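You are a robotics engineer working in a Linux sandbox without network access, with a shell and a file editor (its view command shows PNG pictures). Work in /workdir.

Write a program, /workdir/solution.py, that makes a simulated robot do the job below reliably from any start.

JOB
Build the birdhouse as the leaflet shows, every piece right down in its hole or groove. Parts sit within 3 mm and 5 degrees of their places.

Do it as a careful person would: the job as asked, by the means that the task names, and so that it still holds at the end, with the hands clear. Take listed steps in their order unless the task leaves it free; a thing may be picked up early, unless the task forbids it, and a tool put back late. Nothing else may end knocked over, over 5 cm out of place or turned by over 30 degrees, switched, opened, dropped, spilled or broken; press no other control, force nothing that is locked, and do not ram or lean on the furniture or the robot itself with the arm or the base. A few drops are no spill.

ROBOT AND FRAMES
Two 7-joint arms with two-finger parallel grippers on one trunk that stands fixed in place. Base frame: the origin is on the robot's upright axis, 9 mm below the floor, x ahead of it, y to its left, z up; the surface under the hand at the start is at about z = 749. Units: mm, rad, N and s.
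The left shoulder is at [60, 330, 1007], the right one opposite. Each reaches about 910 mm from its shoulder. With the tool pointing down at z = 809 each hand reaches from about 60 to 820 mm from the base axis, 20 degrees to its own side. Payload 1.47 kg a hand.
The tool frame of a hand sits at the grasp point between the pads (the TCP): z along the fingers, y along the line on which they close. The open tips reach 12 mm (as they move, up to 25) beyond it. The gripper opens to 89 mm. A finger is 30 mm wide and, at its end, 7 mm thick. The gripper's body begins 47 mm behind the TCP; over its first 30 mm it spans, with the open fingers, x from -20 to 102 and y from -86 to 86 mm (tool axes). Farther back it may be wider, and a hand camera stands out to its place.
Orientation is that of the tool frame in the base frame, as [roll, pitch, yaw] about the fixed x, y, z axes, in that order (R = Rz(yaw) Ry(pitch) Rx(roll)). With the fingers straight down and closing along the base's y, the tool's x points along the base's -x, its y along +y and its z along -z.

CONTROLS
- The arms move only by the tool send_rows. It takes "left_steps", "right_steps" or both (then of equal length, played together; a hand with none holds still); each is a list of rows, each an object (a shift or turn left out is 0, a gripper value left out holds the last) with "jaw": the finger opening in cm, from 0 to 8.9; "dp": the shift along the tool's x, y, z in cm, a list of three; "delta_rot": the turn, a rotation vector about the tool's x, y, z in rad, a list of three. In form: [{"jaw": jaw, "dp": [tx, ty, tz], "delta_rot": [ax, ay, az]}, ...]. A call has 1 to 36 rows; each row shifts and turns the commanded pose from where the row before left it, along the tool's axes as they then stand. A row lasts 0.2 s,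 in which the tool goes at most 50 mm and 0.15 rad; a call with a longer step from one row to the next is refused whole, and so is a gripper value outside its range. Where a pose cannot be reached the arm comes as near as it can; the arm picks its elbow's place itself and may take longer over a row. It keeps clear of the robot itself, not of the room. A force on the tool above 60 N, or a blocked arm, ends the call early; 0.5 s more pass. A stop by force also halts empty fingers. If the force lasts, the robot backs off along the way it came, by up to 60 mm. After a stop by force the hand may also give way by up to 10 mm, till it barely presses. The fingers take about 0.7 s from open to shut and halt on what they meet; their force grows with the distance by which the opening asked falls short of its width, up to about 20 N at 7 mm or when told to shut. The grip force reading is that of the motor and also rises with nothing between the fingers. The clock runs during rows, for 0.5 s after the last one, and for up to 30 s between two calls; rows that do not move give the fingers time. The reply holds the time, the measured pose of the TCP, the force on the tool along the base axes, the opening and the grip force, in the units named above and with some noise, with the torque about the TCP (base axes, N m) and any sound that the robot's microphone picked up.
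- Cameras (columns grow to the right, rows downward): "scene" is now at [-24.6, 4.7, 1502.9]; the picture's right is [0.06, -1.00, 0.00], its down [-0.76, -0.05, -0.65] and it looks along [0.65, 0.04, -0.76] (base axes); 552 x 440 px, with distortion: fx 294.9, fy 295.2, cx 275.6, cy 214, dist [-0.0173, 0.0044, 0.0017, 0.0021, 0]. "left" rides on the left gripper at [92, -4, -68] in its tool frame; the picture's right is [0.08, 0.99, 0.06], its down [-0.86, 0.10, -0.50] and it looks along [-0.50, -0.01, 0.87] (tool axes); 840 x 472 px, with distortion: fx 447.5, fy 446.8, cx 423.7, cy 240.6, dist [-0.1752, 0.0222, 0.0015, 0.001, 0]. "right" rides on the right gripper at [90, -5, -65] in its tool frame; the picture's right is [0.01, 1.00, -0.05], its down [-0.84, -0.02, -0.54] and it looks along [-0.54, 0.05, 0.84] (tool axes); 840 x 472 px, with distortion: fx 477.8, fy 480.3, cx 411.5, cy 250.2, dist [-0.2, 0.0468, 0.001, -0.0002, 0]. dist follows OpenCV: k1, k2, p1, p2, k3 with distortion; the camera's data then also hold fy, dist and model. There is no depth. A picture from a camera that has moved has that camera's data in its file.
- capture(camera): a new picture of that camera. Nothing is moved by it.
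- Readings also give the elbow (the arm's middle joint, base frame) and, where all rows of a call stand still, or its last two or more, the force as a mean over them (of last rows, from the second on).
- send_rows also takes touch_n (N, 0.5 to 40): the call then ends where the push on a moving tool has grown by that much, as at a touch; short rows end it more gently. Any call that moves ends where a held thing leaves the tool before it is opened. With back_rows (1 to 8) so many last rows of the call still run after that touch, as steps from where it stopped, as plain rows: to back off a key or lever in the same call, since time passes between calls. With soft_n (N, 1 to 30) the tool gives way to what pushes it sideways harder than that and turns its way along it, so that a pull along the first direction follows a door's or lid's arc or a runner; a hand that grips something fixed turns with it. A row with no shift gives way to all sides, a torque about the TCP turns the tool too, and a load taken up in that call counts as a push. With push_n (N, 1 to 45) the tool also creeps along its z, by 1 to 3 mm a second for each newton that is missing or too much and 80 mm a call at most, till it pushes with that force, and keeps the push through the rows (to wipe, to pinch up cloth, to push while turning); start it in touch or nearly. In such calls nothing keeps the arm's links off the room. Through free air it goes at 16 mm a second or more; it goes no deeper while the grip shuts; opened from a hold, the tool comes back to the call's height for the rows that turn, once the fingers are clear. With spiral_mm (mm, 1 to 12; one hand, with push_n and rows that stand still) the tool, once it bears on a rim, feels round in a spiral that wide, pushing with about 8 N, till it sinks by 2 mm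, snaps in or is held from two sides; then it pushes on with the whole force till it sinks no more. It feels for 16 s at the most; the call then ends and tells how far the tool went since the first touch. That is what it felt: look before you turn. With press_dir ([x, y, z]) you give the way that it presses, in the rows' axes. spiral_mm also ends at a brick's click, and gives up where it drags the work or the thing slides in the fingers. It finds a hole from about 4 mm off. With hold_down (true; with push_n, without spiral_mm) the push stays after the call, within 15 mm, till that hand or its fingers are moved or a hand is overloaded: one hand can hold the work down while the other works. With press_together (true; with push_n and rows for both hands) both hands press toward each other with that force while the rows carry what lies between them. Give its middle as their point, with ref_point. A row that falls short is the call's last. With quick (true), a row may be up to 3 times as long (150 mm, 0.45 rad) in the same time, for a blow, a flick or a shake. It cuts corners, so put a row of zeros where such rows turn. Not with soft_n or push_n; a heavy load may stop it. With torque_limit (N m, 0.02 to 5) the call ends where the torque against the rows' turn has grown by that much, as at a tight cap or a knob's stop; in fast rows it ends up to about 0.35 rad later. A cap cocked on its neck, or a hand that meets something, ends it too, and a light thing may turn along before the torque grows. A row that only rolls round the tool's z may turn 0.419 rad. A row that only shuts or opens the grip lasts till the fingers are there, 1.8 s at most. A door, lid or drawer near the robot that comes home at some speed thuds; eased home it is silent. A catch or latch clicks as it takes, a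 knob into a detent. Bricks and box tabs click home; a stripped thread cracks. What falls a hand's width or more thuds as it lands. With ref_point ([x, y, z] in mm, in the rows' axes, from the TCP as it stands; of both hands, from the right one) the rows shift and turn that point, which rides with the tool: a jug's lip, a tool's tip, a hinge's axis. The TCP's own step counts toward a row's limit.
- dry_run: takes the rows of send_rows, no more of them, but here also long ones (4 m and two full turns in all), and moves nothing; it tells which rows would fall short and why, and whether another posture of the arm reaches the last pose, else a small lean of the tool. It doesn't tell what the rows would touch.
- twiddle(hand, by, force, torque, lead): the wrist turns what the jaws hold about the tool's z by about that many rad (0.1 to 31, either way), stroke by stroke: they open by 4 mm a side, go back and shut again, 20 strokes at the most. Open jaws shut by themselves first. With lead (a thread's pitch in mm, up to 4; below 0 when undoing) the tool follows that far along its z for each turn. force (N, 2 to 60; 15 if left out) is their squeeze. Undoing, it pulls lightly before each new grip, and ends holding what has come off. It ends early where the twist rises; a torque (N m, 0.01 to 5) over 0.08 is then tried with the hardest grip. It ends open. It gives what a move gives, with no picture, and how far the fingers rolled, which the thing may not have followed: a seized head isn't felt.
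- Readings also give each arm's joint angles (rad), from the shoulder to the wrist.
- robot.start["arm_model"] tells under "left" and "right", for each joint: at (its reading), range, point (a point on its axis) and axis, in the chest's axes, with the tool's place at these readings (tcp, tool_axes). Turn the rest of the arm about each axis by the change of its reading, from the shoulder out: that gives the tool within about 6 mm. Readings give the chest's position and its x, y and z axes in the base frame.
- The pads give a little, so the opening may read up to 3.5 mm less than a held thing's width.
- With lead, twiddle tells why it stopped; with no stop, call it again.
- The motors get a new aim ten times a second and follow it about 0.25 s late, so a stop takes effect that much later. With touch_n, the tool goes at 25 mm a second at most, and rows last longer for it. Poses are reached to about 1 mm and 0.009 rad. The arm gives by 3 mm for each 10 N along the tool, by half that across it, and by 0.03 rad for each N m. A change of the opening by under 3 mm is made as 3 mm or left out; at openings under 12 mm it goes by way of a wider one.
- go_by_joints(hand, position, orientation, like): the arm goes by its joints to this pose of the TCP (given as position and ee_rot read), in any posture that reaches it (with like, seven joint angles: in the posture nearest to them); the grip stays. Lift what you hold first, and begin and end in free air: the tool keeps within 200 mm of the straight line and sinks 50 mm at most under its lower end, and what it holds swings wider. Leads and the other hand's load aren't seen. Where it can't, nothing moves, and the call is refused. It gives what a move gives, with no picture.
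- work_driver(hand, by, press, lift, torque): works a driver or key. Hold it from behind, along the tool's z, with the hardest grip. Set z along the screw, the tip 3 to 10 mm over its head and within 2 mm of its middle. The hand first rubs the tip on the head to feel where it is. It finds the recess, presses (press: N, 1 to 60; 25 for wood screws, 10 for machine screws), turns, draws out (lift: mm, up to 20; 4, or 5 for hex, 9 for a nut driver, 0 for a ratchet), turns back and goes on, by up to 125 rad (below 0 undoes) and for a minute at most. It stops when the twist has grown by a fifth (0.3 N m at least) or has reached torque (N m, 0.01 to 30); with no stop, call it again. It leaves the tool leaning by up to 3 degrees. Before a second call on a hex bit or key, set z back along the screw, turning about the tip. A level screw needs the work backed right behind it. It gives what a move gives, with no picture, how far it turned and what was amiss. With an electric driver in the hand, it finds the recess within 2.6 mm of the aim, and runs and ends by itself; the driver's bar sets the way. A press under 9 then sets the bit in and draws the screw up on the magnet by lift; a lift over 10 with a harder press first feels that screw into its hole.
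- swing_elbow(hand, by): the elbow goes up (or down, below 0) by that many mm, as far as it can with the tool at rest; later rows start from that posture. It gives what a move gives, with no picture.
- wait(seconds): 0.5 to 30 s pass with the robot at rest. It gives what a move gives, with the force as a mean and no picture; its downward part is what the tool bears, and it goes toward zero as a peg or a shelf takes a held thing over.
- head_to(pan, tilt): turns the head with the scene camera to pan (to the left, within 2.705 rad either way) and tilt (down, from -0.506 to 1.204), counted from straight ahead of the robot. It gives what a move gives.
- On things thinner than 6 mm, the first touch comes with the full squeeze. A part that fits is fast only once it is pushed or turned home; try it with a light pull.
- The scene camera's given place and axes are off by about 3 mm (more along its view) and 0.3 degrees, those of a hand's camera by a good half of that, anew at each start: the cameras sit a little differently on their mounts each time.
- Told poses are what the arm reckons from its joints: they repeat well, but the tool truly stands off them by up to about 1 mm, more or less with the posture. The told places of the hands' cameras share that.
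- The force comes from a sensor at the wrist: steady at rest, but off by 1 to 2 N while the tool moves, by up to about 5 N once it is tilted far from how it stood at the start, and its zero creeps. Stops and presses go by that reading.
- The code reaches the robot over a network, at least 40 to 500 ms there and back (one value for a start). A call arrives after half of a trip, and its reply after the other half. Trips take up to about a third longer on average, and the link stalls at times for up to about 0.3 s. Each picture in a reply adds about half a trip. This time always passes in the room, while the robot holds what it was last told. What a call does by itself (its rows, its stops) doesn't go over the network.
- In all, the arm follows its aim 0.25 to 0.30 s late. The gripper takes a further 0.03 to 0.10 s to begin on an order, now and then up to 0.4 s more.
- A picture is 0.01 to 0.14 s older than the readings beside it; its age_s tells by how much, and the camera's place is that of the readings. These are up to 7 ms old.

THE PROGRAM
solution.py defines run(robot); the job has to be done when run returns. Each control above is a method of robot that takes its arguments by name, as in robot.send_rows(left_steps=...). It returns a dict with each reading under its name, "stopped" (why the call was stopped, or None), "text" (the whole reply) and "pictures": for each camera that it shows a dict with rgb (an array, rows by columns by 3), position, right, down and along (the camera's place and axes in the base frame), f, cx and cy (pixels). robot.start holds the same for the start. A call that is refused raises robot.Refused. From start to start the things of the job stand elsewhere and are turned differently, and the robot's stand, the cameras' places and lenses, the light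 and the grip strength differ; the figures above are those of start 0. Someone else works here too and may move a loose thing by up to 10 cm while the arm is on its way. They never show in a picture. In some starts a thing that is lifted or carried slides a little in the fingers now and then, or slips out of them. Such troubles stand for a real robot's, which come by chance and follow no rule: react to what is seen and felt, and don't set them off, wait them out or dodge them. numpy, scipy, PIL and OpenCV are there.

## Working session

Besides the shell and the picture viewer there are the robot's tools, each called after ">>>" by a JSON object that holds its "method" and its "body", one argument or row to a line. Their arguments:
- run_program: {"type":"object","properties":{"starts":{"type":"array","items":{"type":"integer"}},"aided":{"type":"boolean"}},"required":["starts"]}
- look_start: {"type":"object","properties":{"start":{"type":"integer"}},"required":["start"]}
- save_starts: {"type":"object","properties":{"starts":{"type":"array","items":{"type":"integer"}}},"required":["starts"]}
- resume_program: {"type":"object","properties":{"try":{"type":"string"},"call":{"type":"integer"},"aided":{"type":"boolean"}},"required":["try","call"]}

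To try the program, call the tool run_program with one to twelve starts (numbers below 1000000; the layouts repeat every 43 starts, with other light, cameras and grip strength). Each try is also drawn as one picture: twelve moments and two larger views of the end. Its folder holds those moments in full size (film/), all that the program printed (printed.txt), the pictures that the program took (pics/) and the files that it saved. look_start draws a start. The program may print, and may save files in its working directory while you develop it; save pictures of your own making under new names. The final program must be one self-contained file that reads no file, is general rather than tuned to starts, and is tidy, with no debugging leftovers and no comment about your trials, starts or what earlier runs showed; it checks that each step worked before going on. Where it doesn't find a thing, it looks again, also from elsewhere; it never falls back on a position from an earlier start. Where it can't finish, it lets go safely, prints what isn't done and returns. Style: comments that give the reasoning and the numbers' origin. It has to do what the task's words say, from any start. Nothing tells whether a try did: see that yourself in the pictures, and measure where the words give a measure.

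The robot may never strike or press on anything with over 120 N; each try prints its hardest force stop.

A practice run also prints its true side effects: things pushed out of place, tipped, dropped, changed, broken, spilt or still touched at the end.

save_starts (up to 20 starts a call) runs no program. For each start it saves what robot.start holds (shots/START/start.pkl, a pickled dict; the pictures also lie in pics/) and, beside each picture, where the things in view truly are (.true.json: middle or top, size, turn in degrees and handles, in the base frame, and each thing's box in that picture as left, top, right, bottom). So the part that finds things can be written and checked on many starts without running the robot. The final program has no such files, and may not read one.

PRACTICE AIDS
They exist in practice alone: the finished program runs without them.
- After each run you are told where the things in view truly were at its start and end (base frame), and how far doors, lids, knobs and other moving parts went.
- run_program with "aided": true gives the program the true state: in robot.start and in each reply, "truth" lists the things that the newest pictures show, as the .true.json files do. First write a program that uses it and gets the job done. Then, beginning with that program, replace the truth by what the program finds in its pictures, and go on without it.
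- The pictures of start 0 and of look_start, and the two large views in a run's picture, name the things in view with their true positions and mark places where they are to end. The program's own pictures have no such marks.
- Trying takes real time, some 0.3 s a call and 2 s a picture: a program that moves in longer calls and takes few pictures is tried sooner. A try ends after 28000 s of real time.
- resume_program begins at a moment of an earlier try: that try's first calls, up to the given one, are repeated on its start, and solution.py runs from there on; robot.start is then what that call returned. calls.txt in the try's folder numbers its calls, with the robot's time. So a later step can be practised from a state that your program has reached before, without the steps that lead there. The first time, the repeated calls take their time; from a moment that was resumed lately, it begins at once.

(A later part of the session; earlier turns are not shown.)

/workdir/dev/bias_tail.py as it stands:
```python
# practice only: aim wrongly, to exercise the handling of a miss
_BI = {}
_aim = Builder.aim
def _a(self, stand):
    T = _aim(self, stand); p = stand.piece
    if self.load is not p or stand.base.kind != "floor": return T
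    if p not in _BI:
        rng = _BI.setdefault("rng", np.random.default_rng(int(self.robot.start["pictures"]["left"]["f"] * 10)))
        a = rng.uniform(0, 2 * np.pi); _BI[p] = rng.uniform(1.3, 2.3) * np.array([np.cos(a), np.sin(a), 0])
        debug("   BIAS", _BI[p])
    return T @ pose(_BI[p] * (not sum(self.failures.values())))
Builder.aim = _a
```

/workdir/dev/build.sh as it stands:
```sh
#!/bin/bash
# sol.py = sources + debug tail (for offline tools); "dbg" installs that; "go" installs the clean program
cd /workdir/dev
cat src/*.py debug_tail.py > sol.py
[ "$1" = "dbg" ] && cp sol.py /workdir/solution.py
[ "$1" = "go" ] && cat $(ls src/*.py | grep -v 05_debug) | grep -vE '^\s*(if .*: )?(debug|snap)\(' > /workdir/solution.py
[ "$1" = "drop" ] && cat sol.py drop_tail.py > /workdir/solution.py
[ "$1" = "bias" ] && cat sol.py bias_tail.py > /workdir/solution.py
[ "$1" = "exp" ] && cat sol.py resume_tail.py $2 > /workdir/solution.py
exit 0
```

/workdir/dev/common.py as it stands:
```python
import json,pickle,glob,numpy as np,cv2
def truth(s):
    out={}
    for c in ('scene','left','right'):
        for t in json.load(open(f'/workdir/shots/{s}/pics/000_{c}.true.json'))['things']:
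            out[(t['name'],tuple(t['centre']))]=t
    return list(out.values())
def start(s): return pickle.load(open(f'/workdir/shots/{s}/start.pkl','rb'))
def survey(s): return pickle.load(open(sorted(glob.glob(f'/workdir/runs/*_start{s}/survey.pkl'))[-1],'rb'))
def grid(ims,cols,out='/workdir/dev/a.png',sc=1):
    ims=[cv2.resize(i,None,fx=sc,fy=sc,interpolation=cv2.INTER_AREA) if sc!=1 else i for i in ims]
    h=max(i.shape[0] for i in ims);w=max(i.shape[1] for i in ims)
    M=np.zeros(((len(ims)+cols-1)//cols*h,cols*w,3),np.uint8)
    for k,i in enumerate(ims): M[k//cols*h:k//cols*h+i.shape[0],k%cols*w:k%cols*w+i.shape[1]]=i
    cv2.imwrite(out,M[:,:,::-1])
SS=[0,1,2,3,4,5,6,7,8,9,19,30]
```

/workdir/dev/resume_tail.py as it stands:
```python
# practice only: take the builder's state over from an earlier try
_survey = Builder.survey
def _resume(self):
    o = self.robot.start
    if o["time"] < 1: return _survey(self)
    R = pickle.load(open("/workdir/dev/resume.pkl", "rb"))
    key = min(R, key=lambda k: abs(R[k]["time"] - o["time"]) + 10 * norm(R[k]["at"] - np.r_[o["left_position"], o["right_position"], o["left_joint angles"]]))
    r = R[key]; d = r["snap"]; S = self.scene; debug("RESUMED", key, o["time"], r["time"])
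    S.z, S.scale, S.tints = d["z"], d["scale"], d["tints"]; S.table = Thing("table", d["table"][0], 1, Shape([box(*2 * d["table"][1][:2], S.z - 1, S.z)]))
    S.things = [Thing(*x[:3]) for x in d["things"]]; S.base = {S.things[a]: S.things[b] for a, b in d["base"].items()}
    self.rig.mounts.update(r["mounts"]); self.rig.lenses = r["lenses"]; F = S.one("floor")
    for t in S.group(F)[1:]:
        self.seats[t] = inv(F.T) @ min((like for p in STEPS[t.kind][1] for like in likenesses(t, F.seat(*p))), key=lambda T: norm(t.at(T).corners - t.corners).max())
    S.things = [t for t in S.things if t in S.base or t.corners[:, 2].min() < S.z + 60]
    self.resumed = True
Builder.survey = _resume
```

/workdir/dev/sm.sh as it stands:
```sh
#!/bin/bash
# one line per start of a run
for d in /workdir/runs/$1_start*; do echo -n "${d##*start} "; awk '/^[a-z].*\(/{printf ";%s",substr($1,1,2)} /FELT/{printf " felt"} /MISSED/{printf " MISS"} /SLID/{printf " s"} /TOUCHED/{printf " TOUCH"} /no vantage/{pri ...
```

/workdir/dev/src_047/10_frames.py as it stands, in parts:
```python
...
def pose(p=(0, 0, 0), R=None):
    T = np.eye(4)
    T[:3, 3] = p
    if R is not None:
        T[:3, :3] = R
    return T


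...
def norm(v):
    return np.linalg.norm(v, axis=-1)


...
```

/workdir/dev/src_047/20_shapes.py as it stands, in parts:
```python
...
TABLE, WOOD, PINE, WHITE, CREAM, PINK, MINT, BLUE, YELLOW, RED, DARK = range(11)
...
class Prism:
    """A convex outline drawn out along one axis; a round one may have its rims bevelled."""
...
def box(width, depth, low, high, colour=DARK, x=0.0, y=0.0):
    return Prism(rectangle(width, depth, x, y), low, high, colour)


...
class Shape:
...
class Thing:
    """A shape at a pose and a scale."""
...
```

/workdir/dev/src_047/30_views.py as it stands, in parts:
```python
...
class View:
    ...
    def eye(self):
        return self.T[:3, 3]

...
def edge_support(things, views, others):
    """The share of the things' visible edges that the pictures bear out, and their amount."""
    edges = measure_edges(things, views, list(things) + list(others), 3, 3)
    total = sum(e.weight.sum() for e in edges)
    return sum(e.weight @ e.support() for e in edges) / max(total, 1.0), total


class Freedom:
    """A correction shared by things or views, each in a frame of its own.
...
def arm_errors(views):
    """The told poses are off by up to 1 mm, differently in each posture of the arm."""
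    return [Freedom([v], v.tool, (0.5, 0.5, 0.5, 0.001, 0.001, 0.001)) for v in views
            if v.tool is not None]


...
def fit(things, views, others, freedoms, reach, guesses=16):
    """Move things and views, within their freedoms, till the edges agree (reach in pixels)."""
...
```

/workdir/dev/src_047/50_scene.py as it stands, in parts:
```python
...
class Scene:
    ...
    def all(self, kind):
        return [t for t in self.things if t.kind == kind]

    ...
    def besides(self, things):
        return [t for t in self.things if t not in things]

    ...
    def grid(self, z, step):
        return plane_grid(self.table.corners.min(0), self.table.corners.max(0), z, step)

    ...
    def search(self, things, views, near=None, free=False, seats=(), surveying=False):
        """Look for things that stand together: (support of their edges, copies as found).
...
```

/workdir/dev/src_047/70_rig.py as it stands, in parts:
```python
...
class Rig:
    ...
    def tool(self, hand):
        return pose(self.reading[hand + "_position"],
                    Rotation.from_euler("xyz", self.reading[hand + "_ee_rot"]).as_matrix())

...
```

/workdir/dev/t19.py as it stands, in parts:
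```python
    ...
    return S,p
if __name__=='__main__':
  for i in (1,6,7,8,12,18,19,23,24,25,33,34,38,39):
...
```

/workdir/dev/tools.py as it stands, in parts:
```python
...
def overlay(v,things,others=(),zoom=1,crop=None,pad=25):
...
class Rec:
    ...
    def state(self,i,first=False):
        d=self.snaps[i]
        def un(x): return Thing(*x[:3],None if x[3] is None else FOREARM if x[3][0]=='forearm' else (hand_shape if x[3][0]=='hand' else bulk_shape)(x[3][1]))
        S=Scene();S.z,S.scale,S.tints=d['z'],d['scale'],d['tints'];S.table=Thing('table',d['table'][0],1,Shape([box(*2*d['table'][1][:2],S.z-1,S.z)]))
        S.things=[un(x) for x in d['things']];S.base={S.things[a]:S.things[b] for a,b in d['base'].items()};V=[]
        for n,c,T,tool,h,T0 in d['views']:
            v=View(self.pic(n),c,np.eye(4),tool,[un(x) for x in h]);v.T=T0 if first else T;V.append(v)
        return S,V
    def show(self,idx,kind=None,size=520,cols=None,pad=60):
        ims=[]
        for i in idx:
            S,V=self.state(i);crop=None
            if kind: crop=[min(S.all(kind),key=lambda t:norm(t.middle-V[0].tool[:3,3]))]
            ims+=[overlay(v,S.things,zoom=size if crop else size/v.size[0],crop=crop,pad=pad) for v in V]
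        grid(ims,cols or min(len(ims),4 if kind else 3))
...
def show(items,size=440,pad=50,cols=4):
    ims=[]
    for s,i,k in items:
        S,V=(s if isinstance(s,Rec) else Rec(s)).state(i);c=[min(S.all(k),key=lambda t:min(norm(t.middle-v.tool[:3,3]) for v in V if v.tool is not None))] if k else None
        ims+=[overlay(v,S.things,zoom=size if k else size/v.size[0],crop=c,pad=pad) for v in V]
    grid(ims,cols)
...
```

```bash
cd /workdir/dev; sed -n 40,140p tools.py | cut -c1-220; cat r.sh; cat drop_tail.py
```

```text
        if zoom>10: zoom=min(zoom/im.shape[0],zoom/im.shape[1])
    im=cv2.resize(im,None,fx=zoom,fy=zoom,interpolation=cv2.INTER_CUBIC if zoom>1 else cv2.INTER_AREA)
    for e in E:
        for p,s in zip(e.pixels,e.support()):
            q=((p-(x0,y0)+.5)*zoom-.5).round().astype(int)
            if 0<=q[0]<im.shape[1]-1 and 0<=q[1]<im.shape[0]-1: im[q[1]:q[1]+2,q[0]:q[0]+2]=(0,255,255) if s>.4 else (255,0,255)
    return im
def true_scene(s):
    S=Scene();TT=true_things(s);S.scale=TT[0].scale;S.z=min(t.T[2,3] for t in TT);S.table=Thing('table',level(700,0,0),1,Shape([box(800,1600,0,S.z)]))
    for kind in('floor','post rack','wall rack','roof','ceiling','perch','chimney'):
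        c=[t for t in TT if t.kind==kind]
        if not c: continue
        g=carried(S.kit(kind),c[0].T)
        if getattr(c[0],"lying",0):
            r=S.rests(g[0])[1];g[0].T=level(*c[0].centre[:2],0,azimuth(c[0].T[:3,0]))@r
        S.things+=g
        for t in g[1:]:
            S.base[t]=g[0]
            if kind=='wall rack':
                q=min(TT,key=lambda q:norm(q.middle-t.middle));t.kind=q.kind if q.kind in WALLS and norm(q.middle-t.middle)<8 else None
        if kind=='wall rack':
            left=list(WALLS)
            for t in g[1:]:
                if t.kind: left.remove(t.kind)
            for t in g[1:]: t.kind=t.kind or left.pop();t.shape=SHAPES[t.kind]
    for k in('perch','chimney'):
        if S.one(k).T[2,3]>S.z+6 and tilt_of(S.one(k).T)<.2: S.base[S.one(k)]=S.one('post rack')
    for t in truth(s):
        if 'leaflet' in t['name']: S.things.append(Thing('leaflet',level(*t['centre'][:2],S.z,np.radians(t['yaw'])),t['size'][0]/420));break
    return S
class Rec:
    def __init__(self,s,run=None):
        self.dir=sorted(glob.glob(f'/workdir/runs/{run or "*"}_start{s}/rec.pkl'))[-1][:-8];self.__dict__.update(pickle.load(open(self.dir+'/rec.pkl','rb')));self.log=open(self.dir+'/log.txt').read().split('\n')
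    def pic(self,n): return {**self.pics[n],'rgb':cv2.imdecode(self.pics[n]['rgb'],1)}
    def state(self,i,first=False):
        d=self.snaps[i]
        def un(x): return Thing(*x[:3],None if x[3] is None else FOREARM if x[3][0]=='forearm' else (hand_shape if x[3][0]=='hand' else bulk_shape)(x[3][1]))
        S=Scene();S.z,S.scale,S.tints=d['z'],d['scale'],d['tints'];S.table=Thing('table',d['table'][0],1,Shape([box(*2*d['table'][1][:2],S.z-1,S.z)]))
        S.things=[un(x) for x in d['things']];S.base={S.things[a]:S.things[b] for a,b in d['base'].items()};V=[]
        for n,c,T,tool,h,T0 in d['views']:
            v=View(self.pic(n),c,np.eye(4),tool,[un(x) for x in h]);v.T=T0 if first else T;V.append(v)
        return S,V
    def show(self,idx,kind=None,size=520,cols=None,pad=60):
        ims=[]
        for i in idx:
            S,V=self.state(i);crop=None
            if kind: crop=[min(S.all(kind),key=lambda t:norm(t.middle-V[0].tool[:3,3]))]
            ims+=[overlay(v,S.things,zoom=size if crop else size/v.size[0],crop=crop,pad=pad) for v in V]
        grid(ims,cols or min(len(ims),4 if kind else 3))
class Fake:
    "kinematic stand-in that shows the nearest survey picture; for catching coding errors only"
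    class Refused(Exception): pass
    def __init__(self,s):
        self.start=start(s);self.T={h:tool_of(self.start,h) for h in SIDE};self.o={h:89 for h in SIDE};self.D=survey(s);self.t=0
    def read(self):
        r={'stopped':None,'text':'','time':self.t}
        for h in SIDE: r.update({h+'_position':self.T[h][:3,3],h+'_ee_rot':Rotation.from_matrix(self.T[h][:3,:3]).as_euler('xyz'),h+'_opening':self.o[h],h+'_contact_force':[0,0,0],h+'_joint angles':[0,0,.4,0,0,0,0]})
        return r
    def send_rows(self,**k):
        for h in SIDE:
            for r in k.get(h+'_steps',[]):
                assert norm(np.array(r.get('dp',[0])))<=5 and norm(np.array(r.get('delta_rot',[0])))<=.15
                self.T[h]=self.T[h]@pose(np.array(r.get('dp',[0,0,0]))*10,rot(r.get('delta_rot',[0,0,0])));self.t+=.2
                if 'jaw' in r: self.o[h]=r['jaw']*10 or self.o[h]-OPEN_TO_TAKE
        self.t+=.8;return self.read()
    def dry_run(self,**k): return {'text':''}
    def head_to(self,**k): return self.read()
    def go_by_joints(self,hand,position,orientation,like): self.T[hand]=pose(position,Rotation.from_euler('xyz',orientation).as_matrix());return self.read()
    def capture(self,camera): return {'pictures':{camera:min((d['pic'] for d in self.D if d['cam']==camera),key=lambda p:camera!='scene' and norm(p['position']-apply(self.T[camera],(90,0,-68))))}}
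def show(items,size=440,pad=50,cols=4):
    ims=[]
    for s,i,k in items:
        S,V=(s if isinstance(s,Rec) else Rec(s)).state(i);c=[min(S.all(k),key=lambda t:min(norm(t.middle-v.tool[:3,3]) for v in V if v.tool is not None))] if k else None
        ims+=[overlay(v,S.things,zoom=size if k else size/v.size[0],crop=c,pad=pad) for v in V]
    grid(ims,cols)
def survey_views(r,count=None):
    "the views of a recorded run's survey, as the rig made them"
    class R: start=r.start
    rig=Rig(R);V=[]
    for name,k,o,l in r.calls:
        if name=='capture':
            R.capture=lambda camera:{'pictures':{camera:r.pic(o['pictures'][camera])}}
            V.append(rig.look(k['camera']))
            if len(V)==count: break
        elif not isinstance(o,str) and 'left_position' in o: rig.reading=o
    return V
def survey_state(s,n=9):
    r=Rec(s);V=survey_views(r,n);S=Scene();S.find_table(V);S.z,S.scale,th,Ts=pickle.load(open(f'/tmp/sv{s}.pkl','rb'));S.things=[Thing(*x) for x in th]
    for v,T in zip(V,Ts): v.T=T
    return S,V
#!/bin/bash
# run python from stdin with the tools loaded
cd /workdir/dev; python -c "
from tools import *
import sys
exec(sys.stdin.read())"
# practice only: let go of pieces in mid-carry, to exercise the recovery
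DROP = {"plain wall": 0.3, "window wall": 0.3, "door wall": 0.3, "fence": 0.4, "perch": 0.8, "ceiling": 0.6, "roof": 0.6, "chimney": 0.8}
_B = {}
_binit = Builder.__init__
def _bi(self, robot):
    _binit(self, robot); _B.update(b=self, rng=np.random.default_rng(int(robot.start["pictures"]["left"]["f"] * 10)), done=set(), armed=False)
Builder.__init__ = _bi
_insert = Builder.insert
def _ins(self, stand):
    _B["armed"] = self.load not in _B["done"] and _B["rng"].random() < DROP.get(self.load.kind, 0)
    _B["done"].add(self.load)
    return _insert(self, stand)
Builder.insert = _ins
_travel = Builder.travel
def _tr(self, hand, end):
    if not (_B["armed"] and self.loaded(hand)): return _travel(self, hand, end)
    _B["armed"] = False
    lack, across, down = self.route(hand, end)
    if lack > 15: return _travel(self, hand, end)
    rows = rows_through(self.rig.tool(hand), across, 45) + [{}]
    k = _B["rng"].integers(0, len(rows)); rows[k]["jaw"] = min(8.9, (self.rig.opening(hand) + 8) / 10)
    debug("   DROP", self.load.kind, k, len(rows))
    self.rig.send(hand, rows[:k + 2]); self.rig.jaws(hand, 0); self.mind_load()
    return _travel(self, hand, end)
Builder.travel = _tr
```

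```bash
cd /workdir/dev; ./r.sh <<'EOF'
import glob
for run,s in [('014',19),('014',37),('014',4),('015',10),('015',11),('015',14),('044',209),('044',212),('044',214),('045',188),('046',201),('046',203)]:
    try: r=Rec(s,run)
    except Exception as e: print(run,s,'no rec'); continue
    prev=None
    for i,(name,k,o,l) in enumerate(r.calls):
        if isinstance(o,str) or 'left_position' not in o: continue
        if o.get('stopped') and 'left the tool' in o['stopped']:
            h='left' if 'left_steps' in k else 'right'
            print(run,s,i,h,'from',np.array(prev[h+'_position']).round(),'at',np.array(o[h+'_position']).round(),o['stopped'][:20],'of',len(k[h+'_steps']),'op',prev[h+'_opening'],'gf',prev[h+'_gripper_force'],{a:b for a,b in k.items() if 'steps' not in a})
            for x in r.log[l:l+14]:
                if any(w in x for w in ('TROUBLE','FIND','found','located','plan','STROKE')): print('      ',x[:150])
        prev=o
EOF
```

```text
014 19 508 right from [ 364.  128. 1056.] at [363. 128. 833.] stopped in row 28 (r of 34 op 27.2 gf 27.4 {'touch_n': 6}
          TROUBLE the chimney slipped out of the fingers
          FIND AGAIN chimney [363.6  115.99 811.1 ] #81
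          refound chimney 0.591 [364.93 214.95 745.72] 1.499 free 0.587 [364.94 214.97 745.68] 1.499 #86
        plan 9.3 ('right', np.float64(27.103328063235786), -1.57) to table [364.39 138.16 745.2 ] play 14 t 1073.4
014 37 276 right from [ 751. -291.  862.] at [585.  -9. 994.] stopped in row 22 (r of 30 op 6.0 gf 25.4 {}
          TROUBLE the window wall slipped out of the fingers
          FIND AGAIN window wall [585.    -9.05 958.42] #39
          refound window wall 0.269 [584.77 -42.92 747.15] 1.479 free 0.745 [583.18 -48.9  760.94] 1.322 #48
014 4 103 left from [585. -62. 989.] at [584. -62. 940.] stopped in row 7 (le of 17 op 23.7 gf 28.1 {'touch_n': 6}
          TROUBLE the post slipped out of the fingers
          FIND AGAIN post [585.78 -61.95 908.35] #9
          refound post 0.702 [584.92 -62.64 800.82] 0.0 free 0.707 [584.85 -62.66 800.76] 0.004 #18
015 10 100 left from [608. 270. 880.] at [ 616.  170. 1009.] stopped in row 12 (l of 18 op 25.5 gf 27.8 {}
          TROUBLE the post slipped out of the fingers
          FIND post [615.29 170.4  974.04]
          refound post 0.721 [544.95 306.09 759.28] 1.571 free 0.713 [544.95 306.1  759.3 ] 1.57 #35
015 11 420 right from [ 476. -465.  784.] at [ 493. -387.  942.] stopped in row 7 (ri of 14 op 28.8 gf 27.8 {}
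          TROUBLE the ceiling slipped out of the fingers
          FIND ceiling [ 493.72 -386.73  920.  ]
          refound ceiling 0.701 [ 479.08 -466.79  754.56] 0.0 free 0.767 [ 479.12 -466.81  731.47] 3.138 #93
        plan 0.238 ('right', np.float64(28.956343699661527), 0) to floor [ 548.41 -115.46  856.41] play 14 t 866.4
015 14 65 right from [479.  92. 862.] at [ 471. -124.  995.] stopped in row 13 (r of 16 op 22.8 gf 28.1 {}
          TROUBLE the post slipped out of the fingers
          FIND post [ 470.3  -123.83  963.1 ]
          refound post 0.557 [477.17 -76.08 798.75] 0.0 free 0.694 [477.08 -76.05 818.89] 0.001 #29
044 209 338 left from [414.  67. 811.] at [414.  67. 932.] stopped in row 4 (le of 10 op 28.0 gf 27.4 {}
          TROUBLE the perch slipped out of the fingers
          FIND perch [413.32  67.42 902.74] #68
          refound perch 0.644 [413.05  68.52 773.3 ] 0.0 free 0.647 [413.14  68.56 773.32] 0.005 #76
        plan 0.743 ('left', np.float64(28.10779897172563), -0.15) to floor [603.01  44.84 753.03] play 14 t 811.0
044 212 72 left from [747. 231. 866.] at [465.  96. 997.] stopped in row 16 (l of 16 op 25.3 gf 25.9 {}
          TROUBLE the post slipped out of the fingers
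          FIND post [463.86  96.8  962.04]
          refound post 0.0 [463.86  96.8  962.04] 0.004 free 0.691 [558.48  78.09 769.64] 1.573 #29
        plan 5.709 ('left', np.float64(25.23213706842344), 1.05) to floor [464.81  95.84 743.29] play 14 t 241.2
044 212 208 left from [764. 438. 866.] at [650. 182. 997.] stopped in row 12 (l of 19 op 25.3 gf 25.2 {}
          TROUBLE the post slipped out of the fingers
          FIND post [651.05 182.01 962.54]
          refound post 0.0 [651.05 182.01 962.54] 0.005 free 0.621 [678.37 241.25 821.76] 0.001 #58
        plan 0.052 ('left', np.float64(25.23213706842344), 0) to floor [552.09 -42.21 742.75] play 14 t 474.8
044 214 306 left from [607. 319. 842.] at [607. 315. 975.] stopped in row 5 (le of 17 op 5.5 gf 26.9 {}
          TROUBLE the door wall slipped out of the fingers
          FIND door wall [610.15 302.54 940.9 ] #62
          refound door wall 0.471 [519.79 371.43 741.39] 1.731 free 0.736 [521.31 367.87 745.25] 1.74 #71
        STROKE left 7 50 slide [521.31 367.87 745.25] [521.31 367.87 745.25] 
045 188 574 left from [640. -75. 792.] at [640. -74. 985.] stopped in row 5 (le of 14 op 27.4 gf 28.2 {}
          TROUBLE the chimney slipped out of the fingers
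          FIND chimney [640.68 -74.28 955.16]
          refound chimney 0.525 [645.99 -29.7  743.77] 1.495 free 0.524 [645.99 -29.71 743.77] 1.495 #121
        plan 9.794 ('left', np.float64(27.448241047512283), 1.9) to table [317.1  -34.35 742.27] play 14 t 1145.8
046 201 162 right from [ 774. -230.  865.] at [576.  10. 996.] stopped in row 22 (r of 23 op 22.9 gf 27.5 {}
          TROUBLE the post slipped out of the fingers
          FIND post [577.35  11.88 964.78] #38
          refound post 0.0 [577.35  11.88 964.78] 0.017 free 0.773 [519.52 -43.72 776.41] 1.57 #47
        plan 5.829 ('right', np.float64(22.708342739036432), -1.05) to floor [571.97  17.08 752.54] play 14 t 376.8
046 203 72 left from [577. -33. 862.] at [502. 117. 992.] stopped in row 9 (le of 15 op 24.0 gf 28.6 {}
          TROUBLE the post slipped out of the fingers
          FIND post [502.11 116.05 959.25]
          refound post 0.592 [481.53   6.15 748.66] 1.571 free 0.59 [481.4    6.1  748.69] 1.571 #29
```

```bash
cd /workdir/dev; ./build.sh dbg
```

```text
(no output)
```

>>> {"method": "run_program", "body": {
  "starts": [256,258]
}}

```text
start 256: the program ran to its end; ended at 926 s after 563 calls; force stops 0; side effects: none; picture: runs/049_start256/film.png
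truly, at the start (base frame, mm): birdhouse floor middle [451.0, 149.0, 752.0], turned 29.0 degrees; grooved corner post middle [641.0, -4.0, 814.0], turned 109.0 degrees; grooved corner post middle [662.0, -67.0, 814.0], turned 108.0 degrees; grooved corner post middle [683.0, -130.0, 814.0], turned 109.0 degrees; grooved corner post middle [704.0, -193.0, 814.0], turned 109.0 degrees; pink door wall middle [287.0, 502.0, 801.0], turned -98.0 degrees; cream window wall middle [270.0, 374.0, 801.0], turned 82.0 degrees; green plain wall middle [360.0, 361.0, 801.0], turned 82.0 degrees; cream window wall middle [377.0, 489.0, 801.0], turned -98.0 degrees; picket fence middle [562.0, -39.0, 778.0], turned 109.0 degrees; picket fence middle [620.0, -212.0, 778.0], turned 109.0 degrees; yellow perch middle [824.0, -41.0, 770.0], turned -69.0 degrees; pine ceiling board middle [450.0, -104.0, 758.0], turned 119.0 degrees; blue roof middle [536.0, 467.0, 786.0], turned -2.0 degrees; red chimney middle [451.0, -229.0, 764.0], turned 104.0 degrees; wall block middle [324.0, 431.0, 754.0], turned 82.0 degrees
truly, at the end (base frame, mm): birdhouse floor middle [448.0, 148.0, 752.0], turned 28.0 degrees; grooved corner post middle [460.0, 246.0, 812.0], turned -151.0 degrees; grooved corner post middle [361.0, 194.0, 812.0], turned -151.0 degrees; grooved corner post middle [413.0, 96.0, 812.0], turned 118.0 degrees; cream window wall middle [388.0, 145.0, 813.0], turned -62.0 degrees; green plain wall middle [410.0, 219.0, 813.0], turned 28.0 degrees; picket fence middle [534.0, 94.0, 776.0], turned 28.0 degrees; picket fence middle [445.0, 47.0, 776.0], turned 28.0 degrees; pine ceiling board middle [437.0, 171.0, 881.0], turned 117.0 degrees; blue roof middle [437.0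, 171.0, 918.0], turned -153.0 degrees; red chimney middle [438.0, 171.0, 973.0], turned 117.0 degrees; wall block middle [324.0, 431.0, 754.0], turned 82.0 degrees
The birdhouse is built.
cpu 117 pics 163 calls 563

start 258: the program ran to its end; ended at 1065 s after 611 calls; force stops 0; side effects: none; picture: runs/049_start258/film.png
truly, at the start (base frame, mm): birdhouse floor middle [609.0, 4.0, 760.0], turned -107.0 degrees; grooved corner post middle [697.0, -204.0, 818.0], turned 107.0 degrees; grooved corner post middle [715.0, -264.0, 818.0], turned 107.0 degrees; grooved corner post middle [734.0, -325.0, 818.0], turned -161.0 degrees; grooved corner post middle [753.0, -385.0, 818.0], turned 107.0 degrees; pink door wall middle [616.0, 374.0, 806.0], turned 105.0 degrees; cream window wall middle [647.0, 256.0, 806.0], turned 105.0 degrees; green plain wall middle [730.0, 277.0, 806.0], turned 105.0 degrees; cream window wall middle [699.0, 396.0, 806.0], turned 105.0 degrees; picket fence middle [622.0, -236.0, 784.0], turned 107.0 degrees; picket fence middle [673.0, -401.0, 784.0], turned 107.0 degrees; yellow perch middle [821.0, -414.0, 776.0], turned -172.0 degrees; pine ceiling board middle [519.0, -285.0, 765.0], turned 109.0 degrees; blue roof middle [487.0, 237.0, 791.0], turned 99.0 degrees; red chimney middle [802.0, -331.0, 771.0], turned 8.0 degrees; post block middle [684.0, -307.0, 761.0], turned -73.0 degrees
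truly, at the end (base frame, mm): birdhouse floor middle [609.0, 4.0, 760.0], turned -107.0 degrees; grooved corner post middle [699.0, 31.0, 816.0], turned -107.0 degrees; grooved corner post middle [568.0, -37.0, 816.0], turned -18.0 degrees; grooved corner post middle [599.0, 63.0, 816.0], turned 163.0 degrees; pink door wall middle [584.0, 13.0, 817.0], turned 73.0 degrees; cream window wall middle [649.0, 46.0, 817.0], turned 162.0 degrees; picket fence middle [516.0, -16.0, 782.0], turned -107.0 degrees; picket fence middle [545.0, 75.0, 782.0], turned -108.0 degrees; yellow perch middle [553.0, 22.0, 784.0], turned -179.0 degrees; pine ceiling board middle [633.0, -2.0, 882.0], turned 162.0 degrees; blue roof middle [633.0, -1.0, 917.0], turned 72.0 degrees; red chimney middle [633.0, -1.0, 969.0], turned 72.0 degrees
the chimney isn't where it was; trying again
The birdhouse is built.
cpu 134 pics 172 calls 611
```

```bash
cd /workdir/dev; ./build.sh go; ./sm.sh 049; awk '/^ceiling/{f=1} /^roof/{f=0} f' ../runs/049_start258/log.txt | cut -c1-170 | head -70
```

```text
256 ;po 0c;po 1c;po 1c;po 0c;pl 0c;wi 0c;wi 1c;do 1c;pe 2c;fe 2c;fe 2 felt s MISS feltc;ce 0c;ro 0c;ch 1c
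258 ;po 0c;po 1c;po 0c;po 0c;pl 3c;wi 0c;wi 0c;do 1c;pe 1c;fe 3c;fe 3c;ce 0c;ro 0c;ch 1 T stroke 5c
ceiling (0, 26)
 plan 0.36 ('right', np.float64(28.58243028021955), 0) to floor [633.07  -3.16 864.85] play 14 t 670.4
   track ceiling 0.664 [-0.31 -0.34  0.02] #84
   track ceiling 0.719 [-0.2  -0.06 -0.25] #85
   grip 28.9 28.582 [0.0, 0.3, 1.9] off [ 0.33 -0.02 -0.2 ]
   base 0.704 [-0.94 -0.04 -0.6 ]
   in fingers 0.432 0.391 
   measure slid [-0.35 -0.62 -1.04] [-0.02 -0.09  0.1 ] err [ 0.99 -0.8  22.65] [-0.06 -0.2   0.61] #86
   base 0.731 [-0.15 -0.11  0.09]
   in fingers 0.413 0.372 
   measure slid [-0.42 -0.41 -0.86] [ 0.07 -0.18  0.04] err [-0.25  0.3  11.44] [-0.08 -0.26  0.09] #87
   error [-0.25  0.3  11.44] [-0.08 -0.26  0.09]
   down [-0.17  0.38  0.64] [0.3, -0.4, 2.8] False
   base 0.744 [ 0.35 -0.07  0.21]
   in fingers 0.454 0.407 
   measure slid [-0.18 -0.52 -1.04] [ 0.02 -0.1   0.11] err [-0.34  0.31  0.25] [ 0.01 -0.14  0.15] #88
   check 0.603 0.598 [-0.85  0.51  0.22] [ 0.06  0.1  -0.17] #89
```

```bash
cd /workdir/dev; awk '/^fence \(-50/{f=1} /^ceiling/{f=0} f' ../runs/049_start256/log.txt | cut -c1-170 | head -50; cd ../runs/047_start258/pics; ls *.png | tail -62 | tr '\n' ' '
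```

```text
fence (-50, -87)
 plan 2.136 ('right', np.float64(60.49318711753238), 0) to floor [448.27  48.37 749.47] play 14 t 677.7
   track fence 0.426 [-0.74  0.43  0.43] #78
   track fence 0.42 [-0.05 -0.3  -0.34] #79
   grip 59.8 60.493 [0.1, 0.0, 0.0] off [-0.6   0.4  -0.35]
   base 0.646 [ 0.74  0.34 -0.37]
   in fingers 0.379 0.394 
   measure slid [ 1.43 -0.68 -2.75] [ 1.38  0.71 -0.02] err [ 0.01 -1.04 28.04] [ 1.44  0.6  -0.23] #80
   base 0.631 [-0.35  0.16 -0.2 ]
   in fingers 0.386 0.394 
   measure slid [ 1.14 -0.82 -2.75] [1.63 0.85 0.11] err [-0.08 -0.69 17.8 ] [0.65 0.49 0.46] #81
   error [ 0.67  0.14 19.2 ] [ 0.13  0.01 -0.06]
   down [ 0.51  0.06 13.88] [0.2, -0.3, -0.1] True
   base 0.62 [0.29 0.01 0.11]
   in fingers 0.374 0.376 
   measure slid [ 1.13 -0.37 -1.69] [-1.61 -0.97  0.18] err [ 1.6  -1.9  14.27] [-3.21 -1.86  0.03] #82
   FELT [ 0.83 -3.15  2.56] stopped in row 3 (right hand): it sank and bears again, or is held from two sides; the commanded pose is now the measured one
   down [ 1.41 -2.9   2.56] [0.1, 0.2, 0.3] True
   base 0.631 [-0.23 -0.06  0.05]
   in fingers 0.279 0.408 SLID
   measure slid [-1.11  3.6   4.09] [ 1.21  0.19 -0.54] err [-1.15  3.27  8.76] [ 0.28 -0.27 -0.04] #83
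   MISSED
   base 0.633 [-0.18 -0.31 -0.17]
   in fingers 0.39 0.402 
   measure slid [ 0.89 -0.8  -2.75] [1.52 0.82 0.01] err [ 2.88 -2.15 15.76] [0.97 0.51 0.23] #84
   error [-3.97 -0.31 16.56] [-0.51  0.34  0.1 ]
   down [-3.32 -0.79 15.04] [0.4, -0.2, -0.3] True
   base 0.614 [-2.88 -1.    0.09]
   in fingers 0.366 0.365 
   measure slid [ 1.06 -0.81 -2.08] [0.97 0.54 0.18] err [ 1.34 -0.18 15.48] [-1.16  0.01  1.09] #85
   FELT [ 0.09 -1.23  2.09] stopped in row 3 (right hand): it sank and bears again, or is held from two sides; the commanded pose is now the measured one
   down [ 0.98 -0.53  2.31] [-4.7, -5.0, 9.8] False
   base 0.632 [ 0.06  0.51 -0.08]
   in fingers 0.365 0.401 
   measure slid [ 1.04 -0.92 -2.58] [1.52 0.83 0.1 ] err [ 0.73 -0.77  2.01] [ 0.49  0.21 -0.16] #86
   check 0.517 0.492 [0.47 0.08 0.19] [ 0.01  0.34 -0.17] #87
420_left.png 421_right.png 428_right.png 431_right.png 441_right.png 442_left.png 445_right.png 446_left.png 449_right.png 450_left.png 453_left.png 454_right.png 460_right.png 464_right.png 472_right.png 473_left.png 475_right.png 476_left.png 482_right.png 483_left.png 488_right.png 489_left.png 496_right.png 497_left.png 501_right.png 502_left.png 506_right.png 507_left.png 511_right.png 512_left.png 517_right.png 518_left.png 522_right.png 523_left.png 532_right.png 533_left.png 537_right.png 538_left.png 542_right.png 543_left.png 546_left.png 547_right.png 556_left.png 559_left.png 568_left.png 569_right.png 573_left.png 574_right.png 578_left.png 579_right.png 582_left.png 583_right.png 593_right.png 596_right.png 602_right.png 603_left.png 607_right.png 608_left.png 613_right.png 614_left.png 617_left.png 618_right.png 
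```

```bash
cd /workdir/runs/047_start258/pics; python - <<'EOF'
import cv2,numpy as np
n=['464_right','472_right','473_left','482_right','483_left','489_left','502_left','523_left','543_left']
t=[cv2.resize(cv2.imread(x+'.png'),None,fx=.72,fy=.72,interpolation=cv2.INTER_AREA) for x in n]
for a,b in zip(t,n): cv2.putText(a,b,(5,20),0,.6,(0,0,255),2)
cv2.imwrite('/workdir/dev/m258.png',np.vstack([np.hstack(t[i:i+3]) for i in (0,3,6)]))
EOF
```

```text
(no output)
```

View /workdir/dev/m258.png

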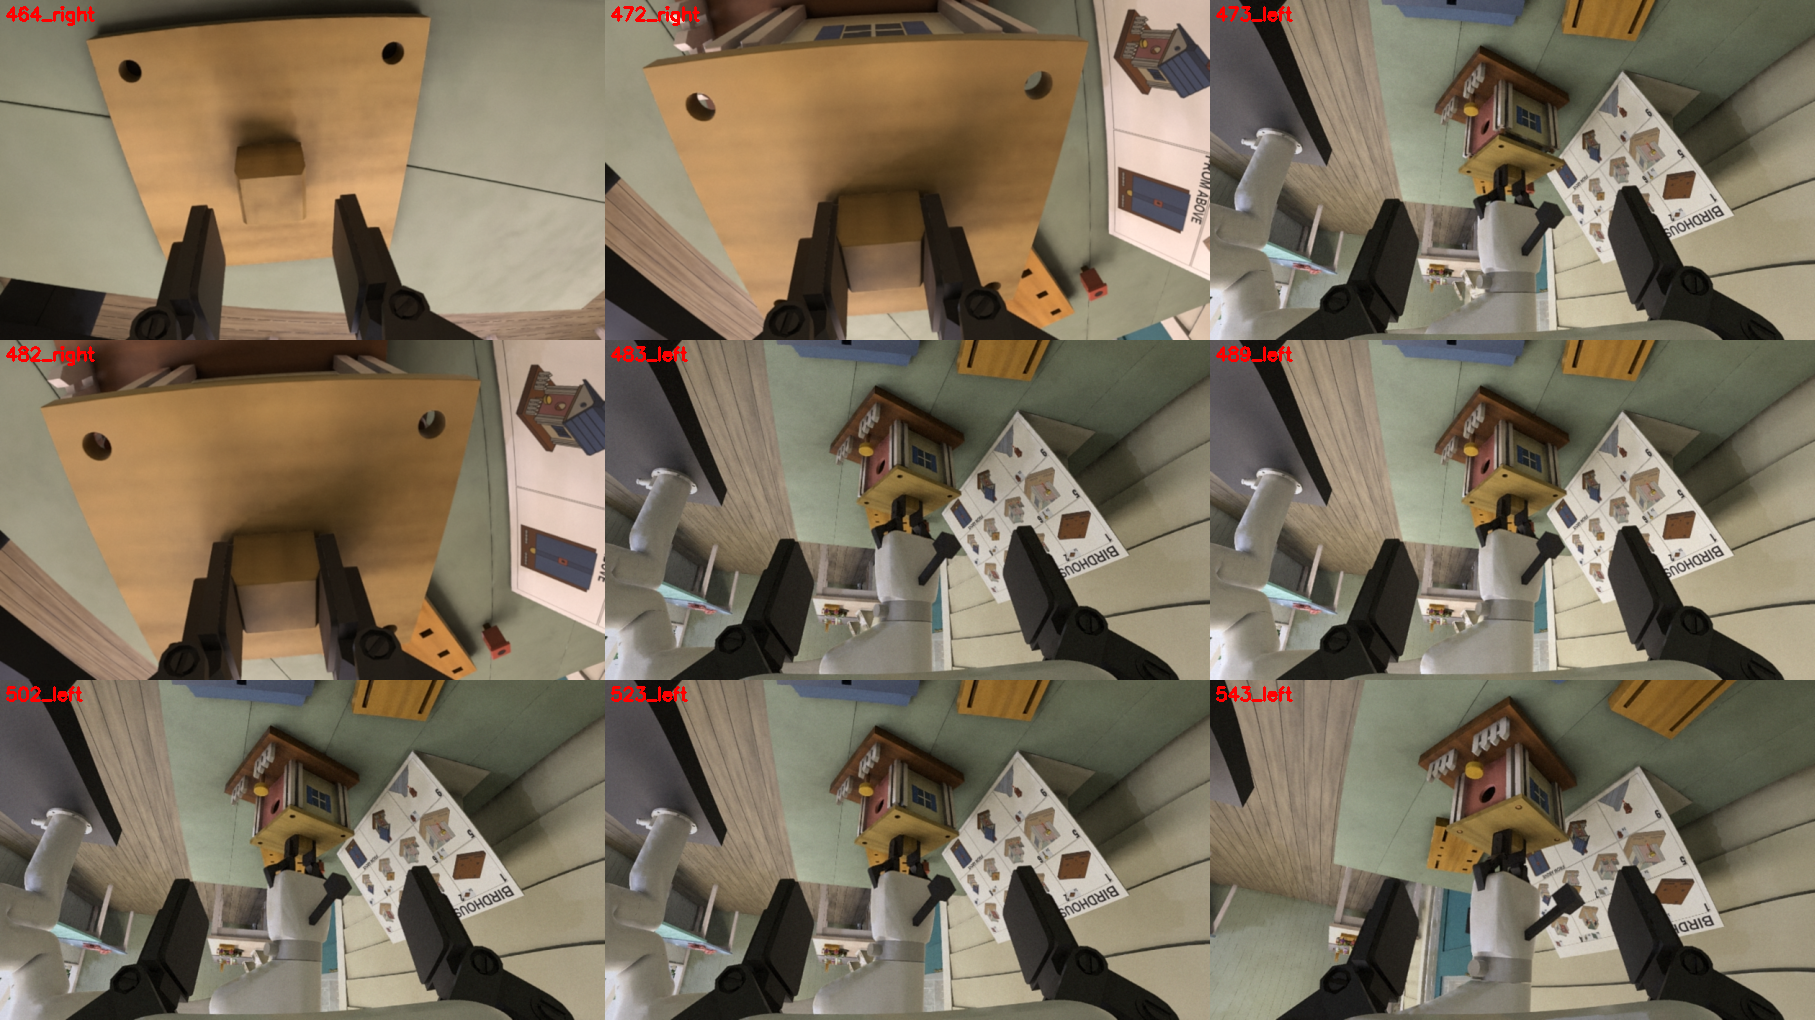

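```bash
cd /workdir/dev; for f in ../runs/04[469]_*/log.txt; do awk -v n=$(basename $(dirname $f)) '/^fence/{f=1;k=0;s=""} /^ceiling/{f=0} f&&/ plan/{match($0,/float64\([0-9]+/); s=substr($0,RSTART+8,RLENGTH-8)" "$5} f&&/track/{s=s" t"$3} f&&/in fingers/&&k==0{s=s" f"$3} f&&/measure/&&k==0{k=1; sub(/err.*/,""); sub(/ *measure slid/,""); s=s $0} f&&/FELT/{s=s" FELT"} f&&/check/{print n,s}' $f; done | cut -c1-130; grep -n "measure slid" src/80_job.py | cut -c1-260; ./r.sh <<'EOF'
r=Rec(256,'049')
show([(r,79,'fence'),(r,81,'fence')],size=560,pad=30,cols=3)
EOF
grep -n "def grid" -A6 common.py | cut -c1-200
```

```text
044_start207 64 -0.15) t0.463 t0.398 f0.437 [-0.82  0.64  0.39] [-0.41 -0.59  0.15] 
044_start207 64 0) t0.486 t0.432 f0.453 [-1.42  0.57  0.75] [-0.76 -1.11 -0.07] 
044_start208 57 0) t0.498 t0.482 f0.471 [-0.79 -0.98  0.63] [ 0.08 -1.1   0.12] 
044_start208 57 0) t0.516 t0.47 f0.473 [-1.07 -1.11  0.3 ] [ 0.01 -1.04 -0.03] 
044_start209 60 0) t0.476 t0.462 f0.435 [ 0.46 -1.5  -3.48] [1.35 0.33 0.21] 
044_start209 60 0) t0.46 t0.408 f0.494 [ 0.46 -0.65  0.44] [1.07 0.31 0.1 ] 
044_start210 59 0) t0.54 t0.487 f0.447 [0.28 0.69 0.33] [-1.53  0.33  0.04] 
044_start210 59 0.3) t0.51 t0.403 f0.569 [-0.32 -0.47  0.2 ] [ 1.06 -0.27  0.08] 
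044_start211 60 0) t0.513 t0.48 f0.423 [0.24 1.26 0.24] [-1.33 -0.37  0.06] 
044_start211 60 0) t0.487 t0.485 f0.434 [-0.61  1.32  0.4 ] [-1.28 -0.32  0.05] 
044_start212 63 0) t0.444 t0.387 f0.449 [ 1.59 -0.07 -4.21] [ 0.13  1.38 -0.24] 
044_start212 63 0) t0.428 t0.339 f0.221 [ 0.15 -0.04 -6.18] [ 0.23  1.   -0.14] 
044_start213 60 -0.15) t0.479 t0.454 f0.391 [ 1.22 -0.53  0.69] [ 1.28  0.74 -0.1 ] 
044_start213 60 0)
044_start214 56 0) t0.539 t0.472 f0.497 [-0.06  0.22  0.45] [ 0.47 -0.07 -0.21] 
044_start214 56 0) t0.521 t0.485 f0.465 [-0.32 -0.18  0.33] [ 0.89 -0.06 -0.26] 
046_start193 57 0) t0.532 t0.469 f0.469 [0.52 0.26 0.03] [-1.27 -0.26  0.34] 
046_start193 57 0) t0.538 t0.449 f0.327 [-0.18  1.2  -5.43] [-1.34 -0.07  0.09] 
046_start195 58 -0.15) t0.477 t0.428 f0.446 [-0.33  0.14 -0.22] [-0.21 -0.51 -0.01] 
046_start195 58 0.3) t0.49 t0.409 f0.455 [ 0.86 -0.49  0.67] [0.26 0.75 0.01] 
046_start196 58 -0.15) t0.512 t0.478 f0.425 [-0.71 -1.03  0.43] [ 1.18 -0.17  0.15] 
046_start196 58 0) t0.552 t0.44 f0.432 [-0.71 -0.87  0.14] [ 1.42 -0.15 -0.15] 
046_start197 59 0) t0.598 t0.484 f0.385 [-1.58 -0.41 -0.27] [ 0.74 -2.87 -0.14] 
046_start197 7 0.5) t0.687 t0.632 f0.629 [ 0.33 -0.06  0.37] [-0.03  0.    0.06] 
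046_start198 59 0) t0.554 t0.465 f0.457 [1.04 0.22 0.54] [ 0.18  1.44 -0.07] 
046_start198 59 0) t0.53 t0.497 f0.431 [ 1.09 -0.65  0.75] [ 0.21  1.11 -0.06] 
046_start199 55 0) t0.475 t0.439 f0.463 [ 0.05 -0.77  0.56] [ 1.06 -0.1   0.18] 
046_start199 55 0) t0.427 t0.395 f0.424 [-0.3  -1.08  0.36] [ 1.22 -0.05 -0.01] 
046_start200 56 0) t0.5 t0.458 f0.425 [-1.16  0.42  0.41] [-0.62 -1.08 -0.04] 
046_start200 56 0) t0.536 t0.435 f0.467 [-0.62  1.06  0.85] [-0.5  -1.26 -0.34] 
046_start201 56 0) t0.445 t0.372 f0.393 [-0.7   0.6   0.82] [-0.43 -1.01 -0.12] 
046_start201 56 0) t0.46 t0.361 f0.485 [-0.37 -0.21  0.1 ] [-0.36 -0.47 -0.04] 
046_start203 8 0.3) t0.672 t0.612 FELT
046_start203 60 0) t0.511 t0.46 f0.411 [0.81 0.49 0.24] [ 0.28  1.59 -0.07] 
049_start256 60 0) t0.528 t0.476 f0.477 [ 0.21 -0.85  0.58] [ 1.37  0.81 -0.04] 
049_start256 60 0) t0.426 t0.42 f0.379 [ 1.43 -0.68 -2.75] [ 1.38  0.71 -0.02]  FELT FELT
049_start258 57 0) t0.547 t0.499 f0.448 [-1.12  0.42  0.7 ] [-0.56 -1.17 -0.22] 
049_start258 57 0) t0.532 t0.485 f0.459 [-1.18  0.37  0.35] [-0.48 -1.21 -0.09] 
316:        debug("   measure slid", apply(piece.T, self.taken.T[:3, 3]) - views[0].tool[:3, 3], np.degrees(rotvec(piece.T @ self.taken.T @ inv(views[0].tool))), "err", piece.T[:3, 3] - self.aim(stand)[:3, 3], np.degrees(rotvec(piece.T @ inv(self.aim(stand))))
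10:def grid(ims,cols,out='/workdir/dev/a.png',sc=1):
11-    ims=[cv2.resize(i,None,fx=sc,fy=sc,interpolation=cv2.INTER_AREA) if sc!=1 else i for i in ims]
12-    h=max(i.shape[0] for i in ims);w=max(i.shape[1] for i in ims)
13-    M=np.zeros(((len(ims)+cols-1)//cols*h,cols*w,3),np.uint8)
14-    for k,i in enumerate(ims): M[k//cols*h:k//cols*h+i.shape[0],k%cols*w:k%cols*w+i.shape[1]]=i
15-    cv2.imwrite(out,M[:,:,::-1])
16-SS=[0,1,2,3,4,5,6,7,8,9,19,30]
```

View /workdir/dev/a.png

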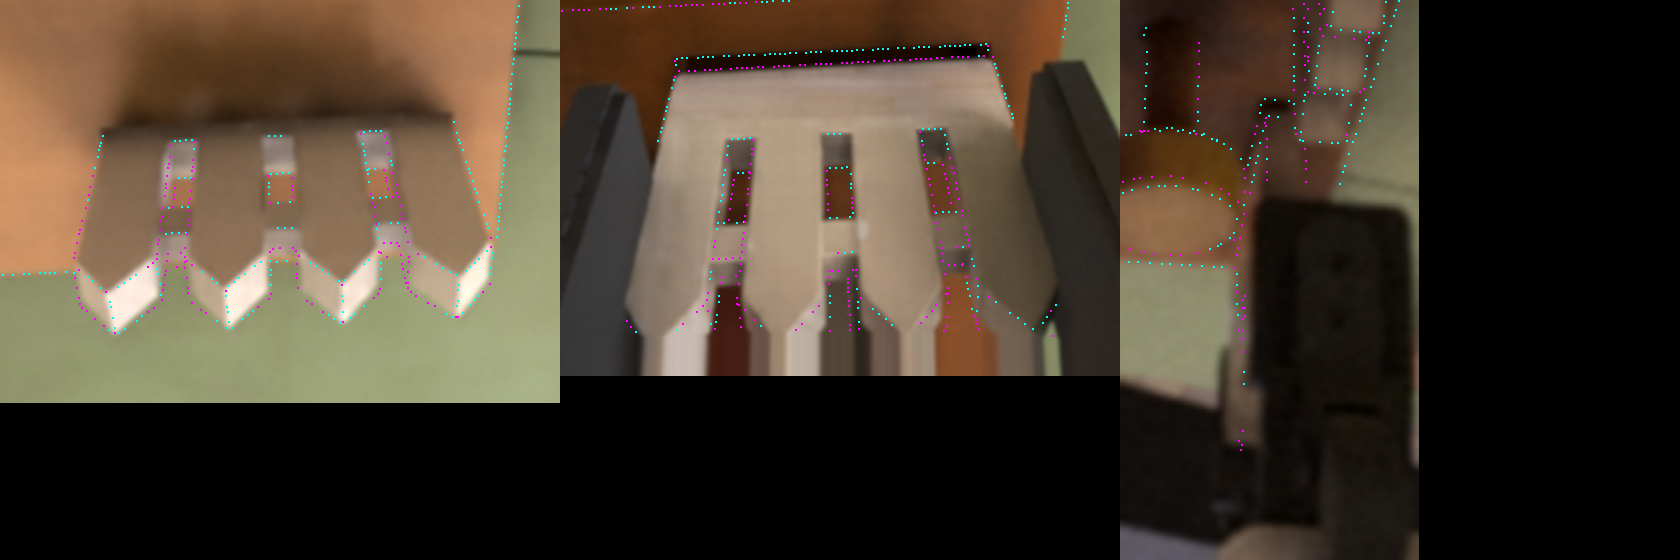

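```bash
cd /workdir/dev; nproc; free -g | head -2; cat > t_fence.py <<'EOF'
from tools import *
import re,multiprocessing as mp
DATA=[]
for run,s in [('044',207),('044',209),('044',212),('046',193),('046',197),('046',199),('046',201),('046',203),('049',256),('049',258)]:
    r=Rec(s,run);f=False;n=0
    for l in r.log:
        if l.startswith('fence'): f=True
        if l.startswith('ceiling'): f=False
        if ' plan' in l: n=0
        m=re.search(r'#(\d+)',l)
        if f and m and ('track' in l or 'measure' in l or 'check' in l):
            n+=1
            if n in (2,3) or 'check' in l:
                S,V=r.state(int(m[1]))
                t,v=min(((t,v) for t in S.all('fence') for v in V),key=lambda a:norm(a[0].middle-a[1].tool[:3,3]))
                DATA.append((t,[v] if n==2 else V,S.besides([t]),(s,n)))
    del r
def shape(p):
    w,th,sh,pk,bt,rl,rh,rt,pitch,bw,bth=p
    picket=np.array([(-w/2,bt),(w/2,bt),(w/2,sh),(0,pk),(-w/2,sh)])
    return Shape([box(bw,bth,0,bt,WHITE),box(56,rt,rl,rh,WHITE)]+[Prism(picket+(x*pitch,0),-th/2,th/2,WHITE,1) for x in(-1.5,-.5,.5,1.5)],turns=2)
def score(p):
    sh=shape(p);out=[]
    for t,V,O,tag in DATA:
        c=Thing('fence',t.T,t.scale,sh)
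        fit([c],V,O,[Freedom([c],pose(c.middle),(1.5,1.5,2,.03,.03,.02))]+arm_errors(V),10,3)
        out.append(edge_support([c],V,O)[0])
    return np.mean(out)
if __name__=='__main__':
    p=np.array([12,8,47,53,18,33,39,4,16,60,8.]);t0=time.time();print(len(DATA),score(p),time.time()-t0,flush=True)
    with mp.Pool(4) as P:
        C=[np.r_[p[:5],rl,rh,rt,p[8:]] for rl in (31,33,35) for rh in (38,40,42) for rt in (6,7.9)]
        R=P.map(score,C);p=C[int(np.argmax(R))];best=max(R);print(p,best,flush=True)
        for step in (.8,.4,.25):
            for i in range(len(p)):
                C=[p+np.eye(len(p))[i]*step*k*(.4 if i==8 else 1) for k in(-2,-1,1,2)];R=P.map(score,C)
                if max(R)>best: best=max(R);p=C[int(np.argmax(R))]
            print(p,best,flush=True)
EOF
timeout 570 python t_fence.py
```

```text
2
               total        used        free      shared  buff/cache   available
Mem:               3           0           3           0           0           3
64 0.5590785446131632 0.9181504249572754
[12.   8.  47.  53.  18.  35.  42.   7.9 16.  60.   8. ] 0.5928940166442844
[11.2  8.  45.4 53.  17.2 35.  41.2  7.9 16.  60.   8. ] 0.6973609021297033
[11.2  8.  45.4 52.6 17.2 35.  41.2  7.9 16.  60.   8. ] 0.702969352299303
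[11.2   8.   45.4  52.6  17.2  35.   40.95  7.9  16.   60.    8.  ] 0.7034727469043167
```

```bash
cd /workdir/dev; cat > t_fence2.py <<'EOF'
from t_fence import *
from scipy.optimize import minimize
p=np.array([11.2,8,45.4,52.6,17.2,35,41,7.9,16,60,8.]);best=score(p);rng=np.random.default_rng(0);t0=time.time()
while time.time()-t0<240:
    q=p+rng.normal(size=11)*.35*(rng.random(11)<.4)*np.array([1,1,1,1,1,1,1,1,.3,1,1]);q[7]=min(q[7],q[1]-.05);s=score(q)
    if s>best: best,p=s,q
print(p,best)
sh=shape(p);ims=[]
for t,V,O,tag in DATA[:2]+DATA[12:14]+DATA[-3:-1]:
    c=Thing('fence',t.T,t.scale,sh);fit([c],V,O,[Freedom([c],pose(c.middle),(1.5,1.5,2,.03,.03,.02))]+arm_errors(V),10,3)
    ims.append(overlay(V[0],[c],O,zoom=520,crop=[c],pad=15))
grid(ims,3)
EOF
python t_fence2.py
```

```text
[11.07  7.67 45.39 52.58 17.4  35.02 41.14  7.62 16.02 60.    7.74] 0.7197017037959695
```

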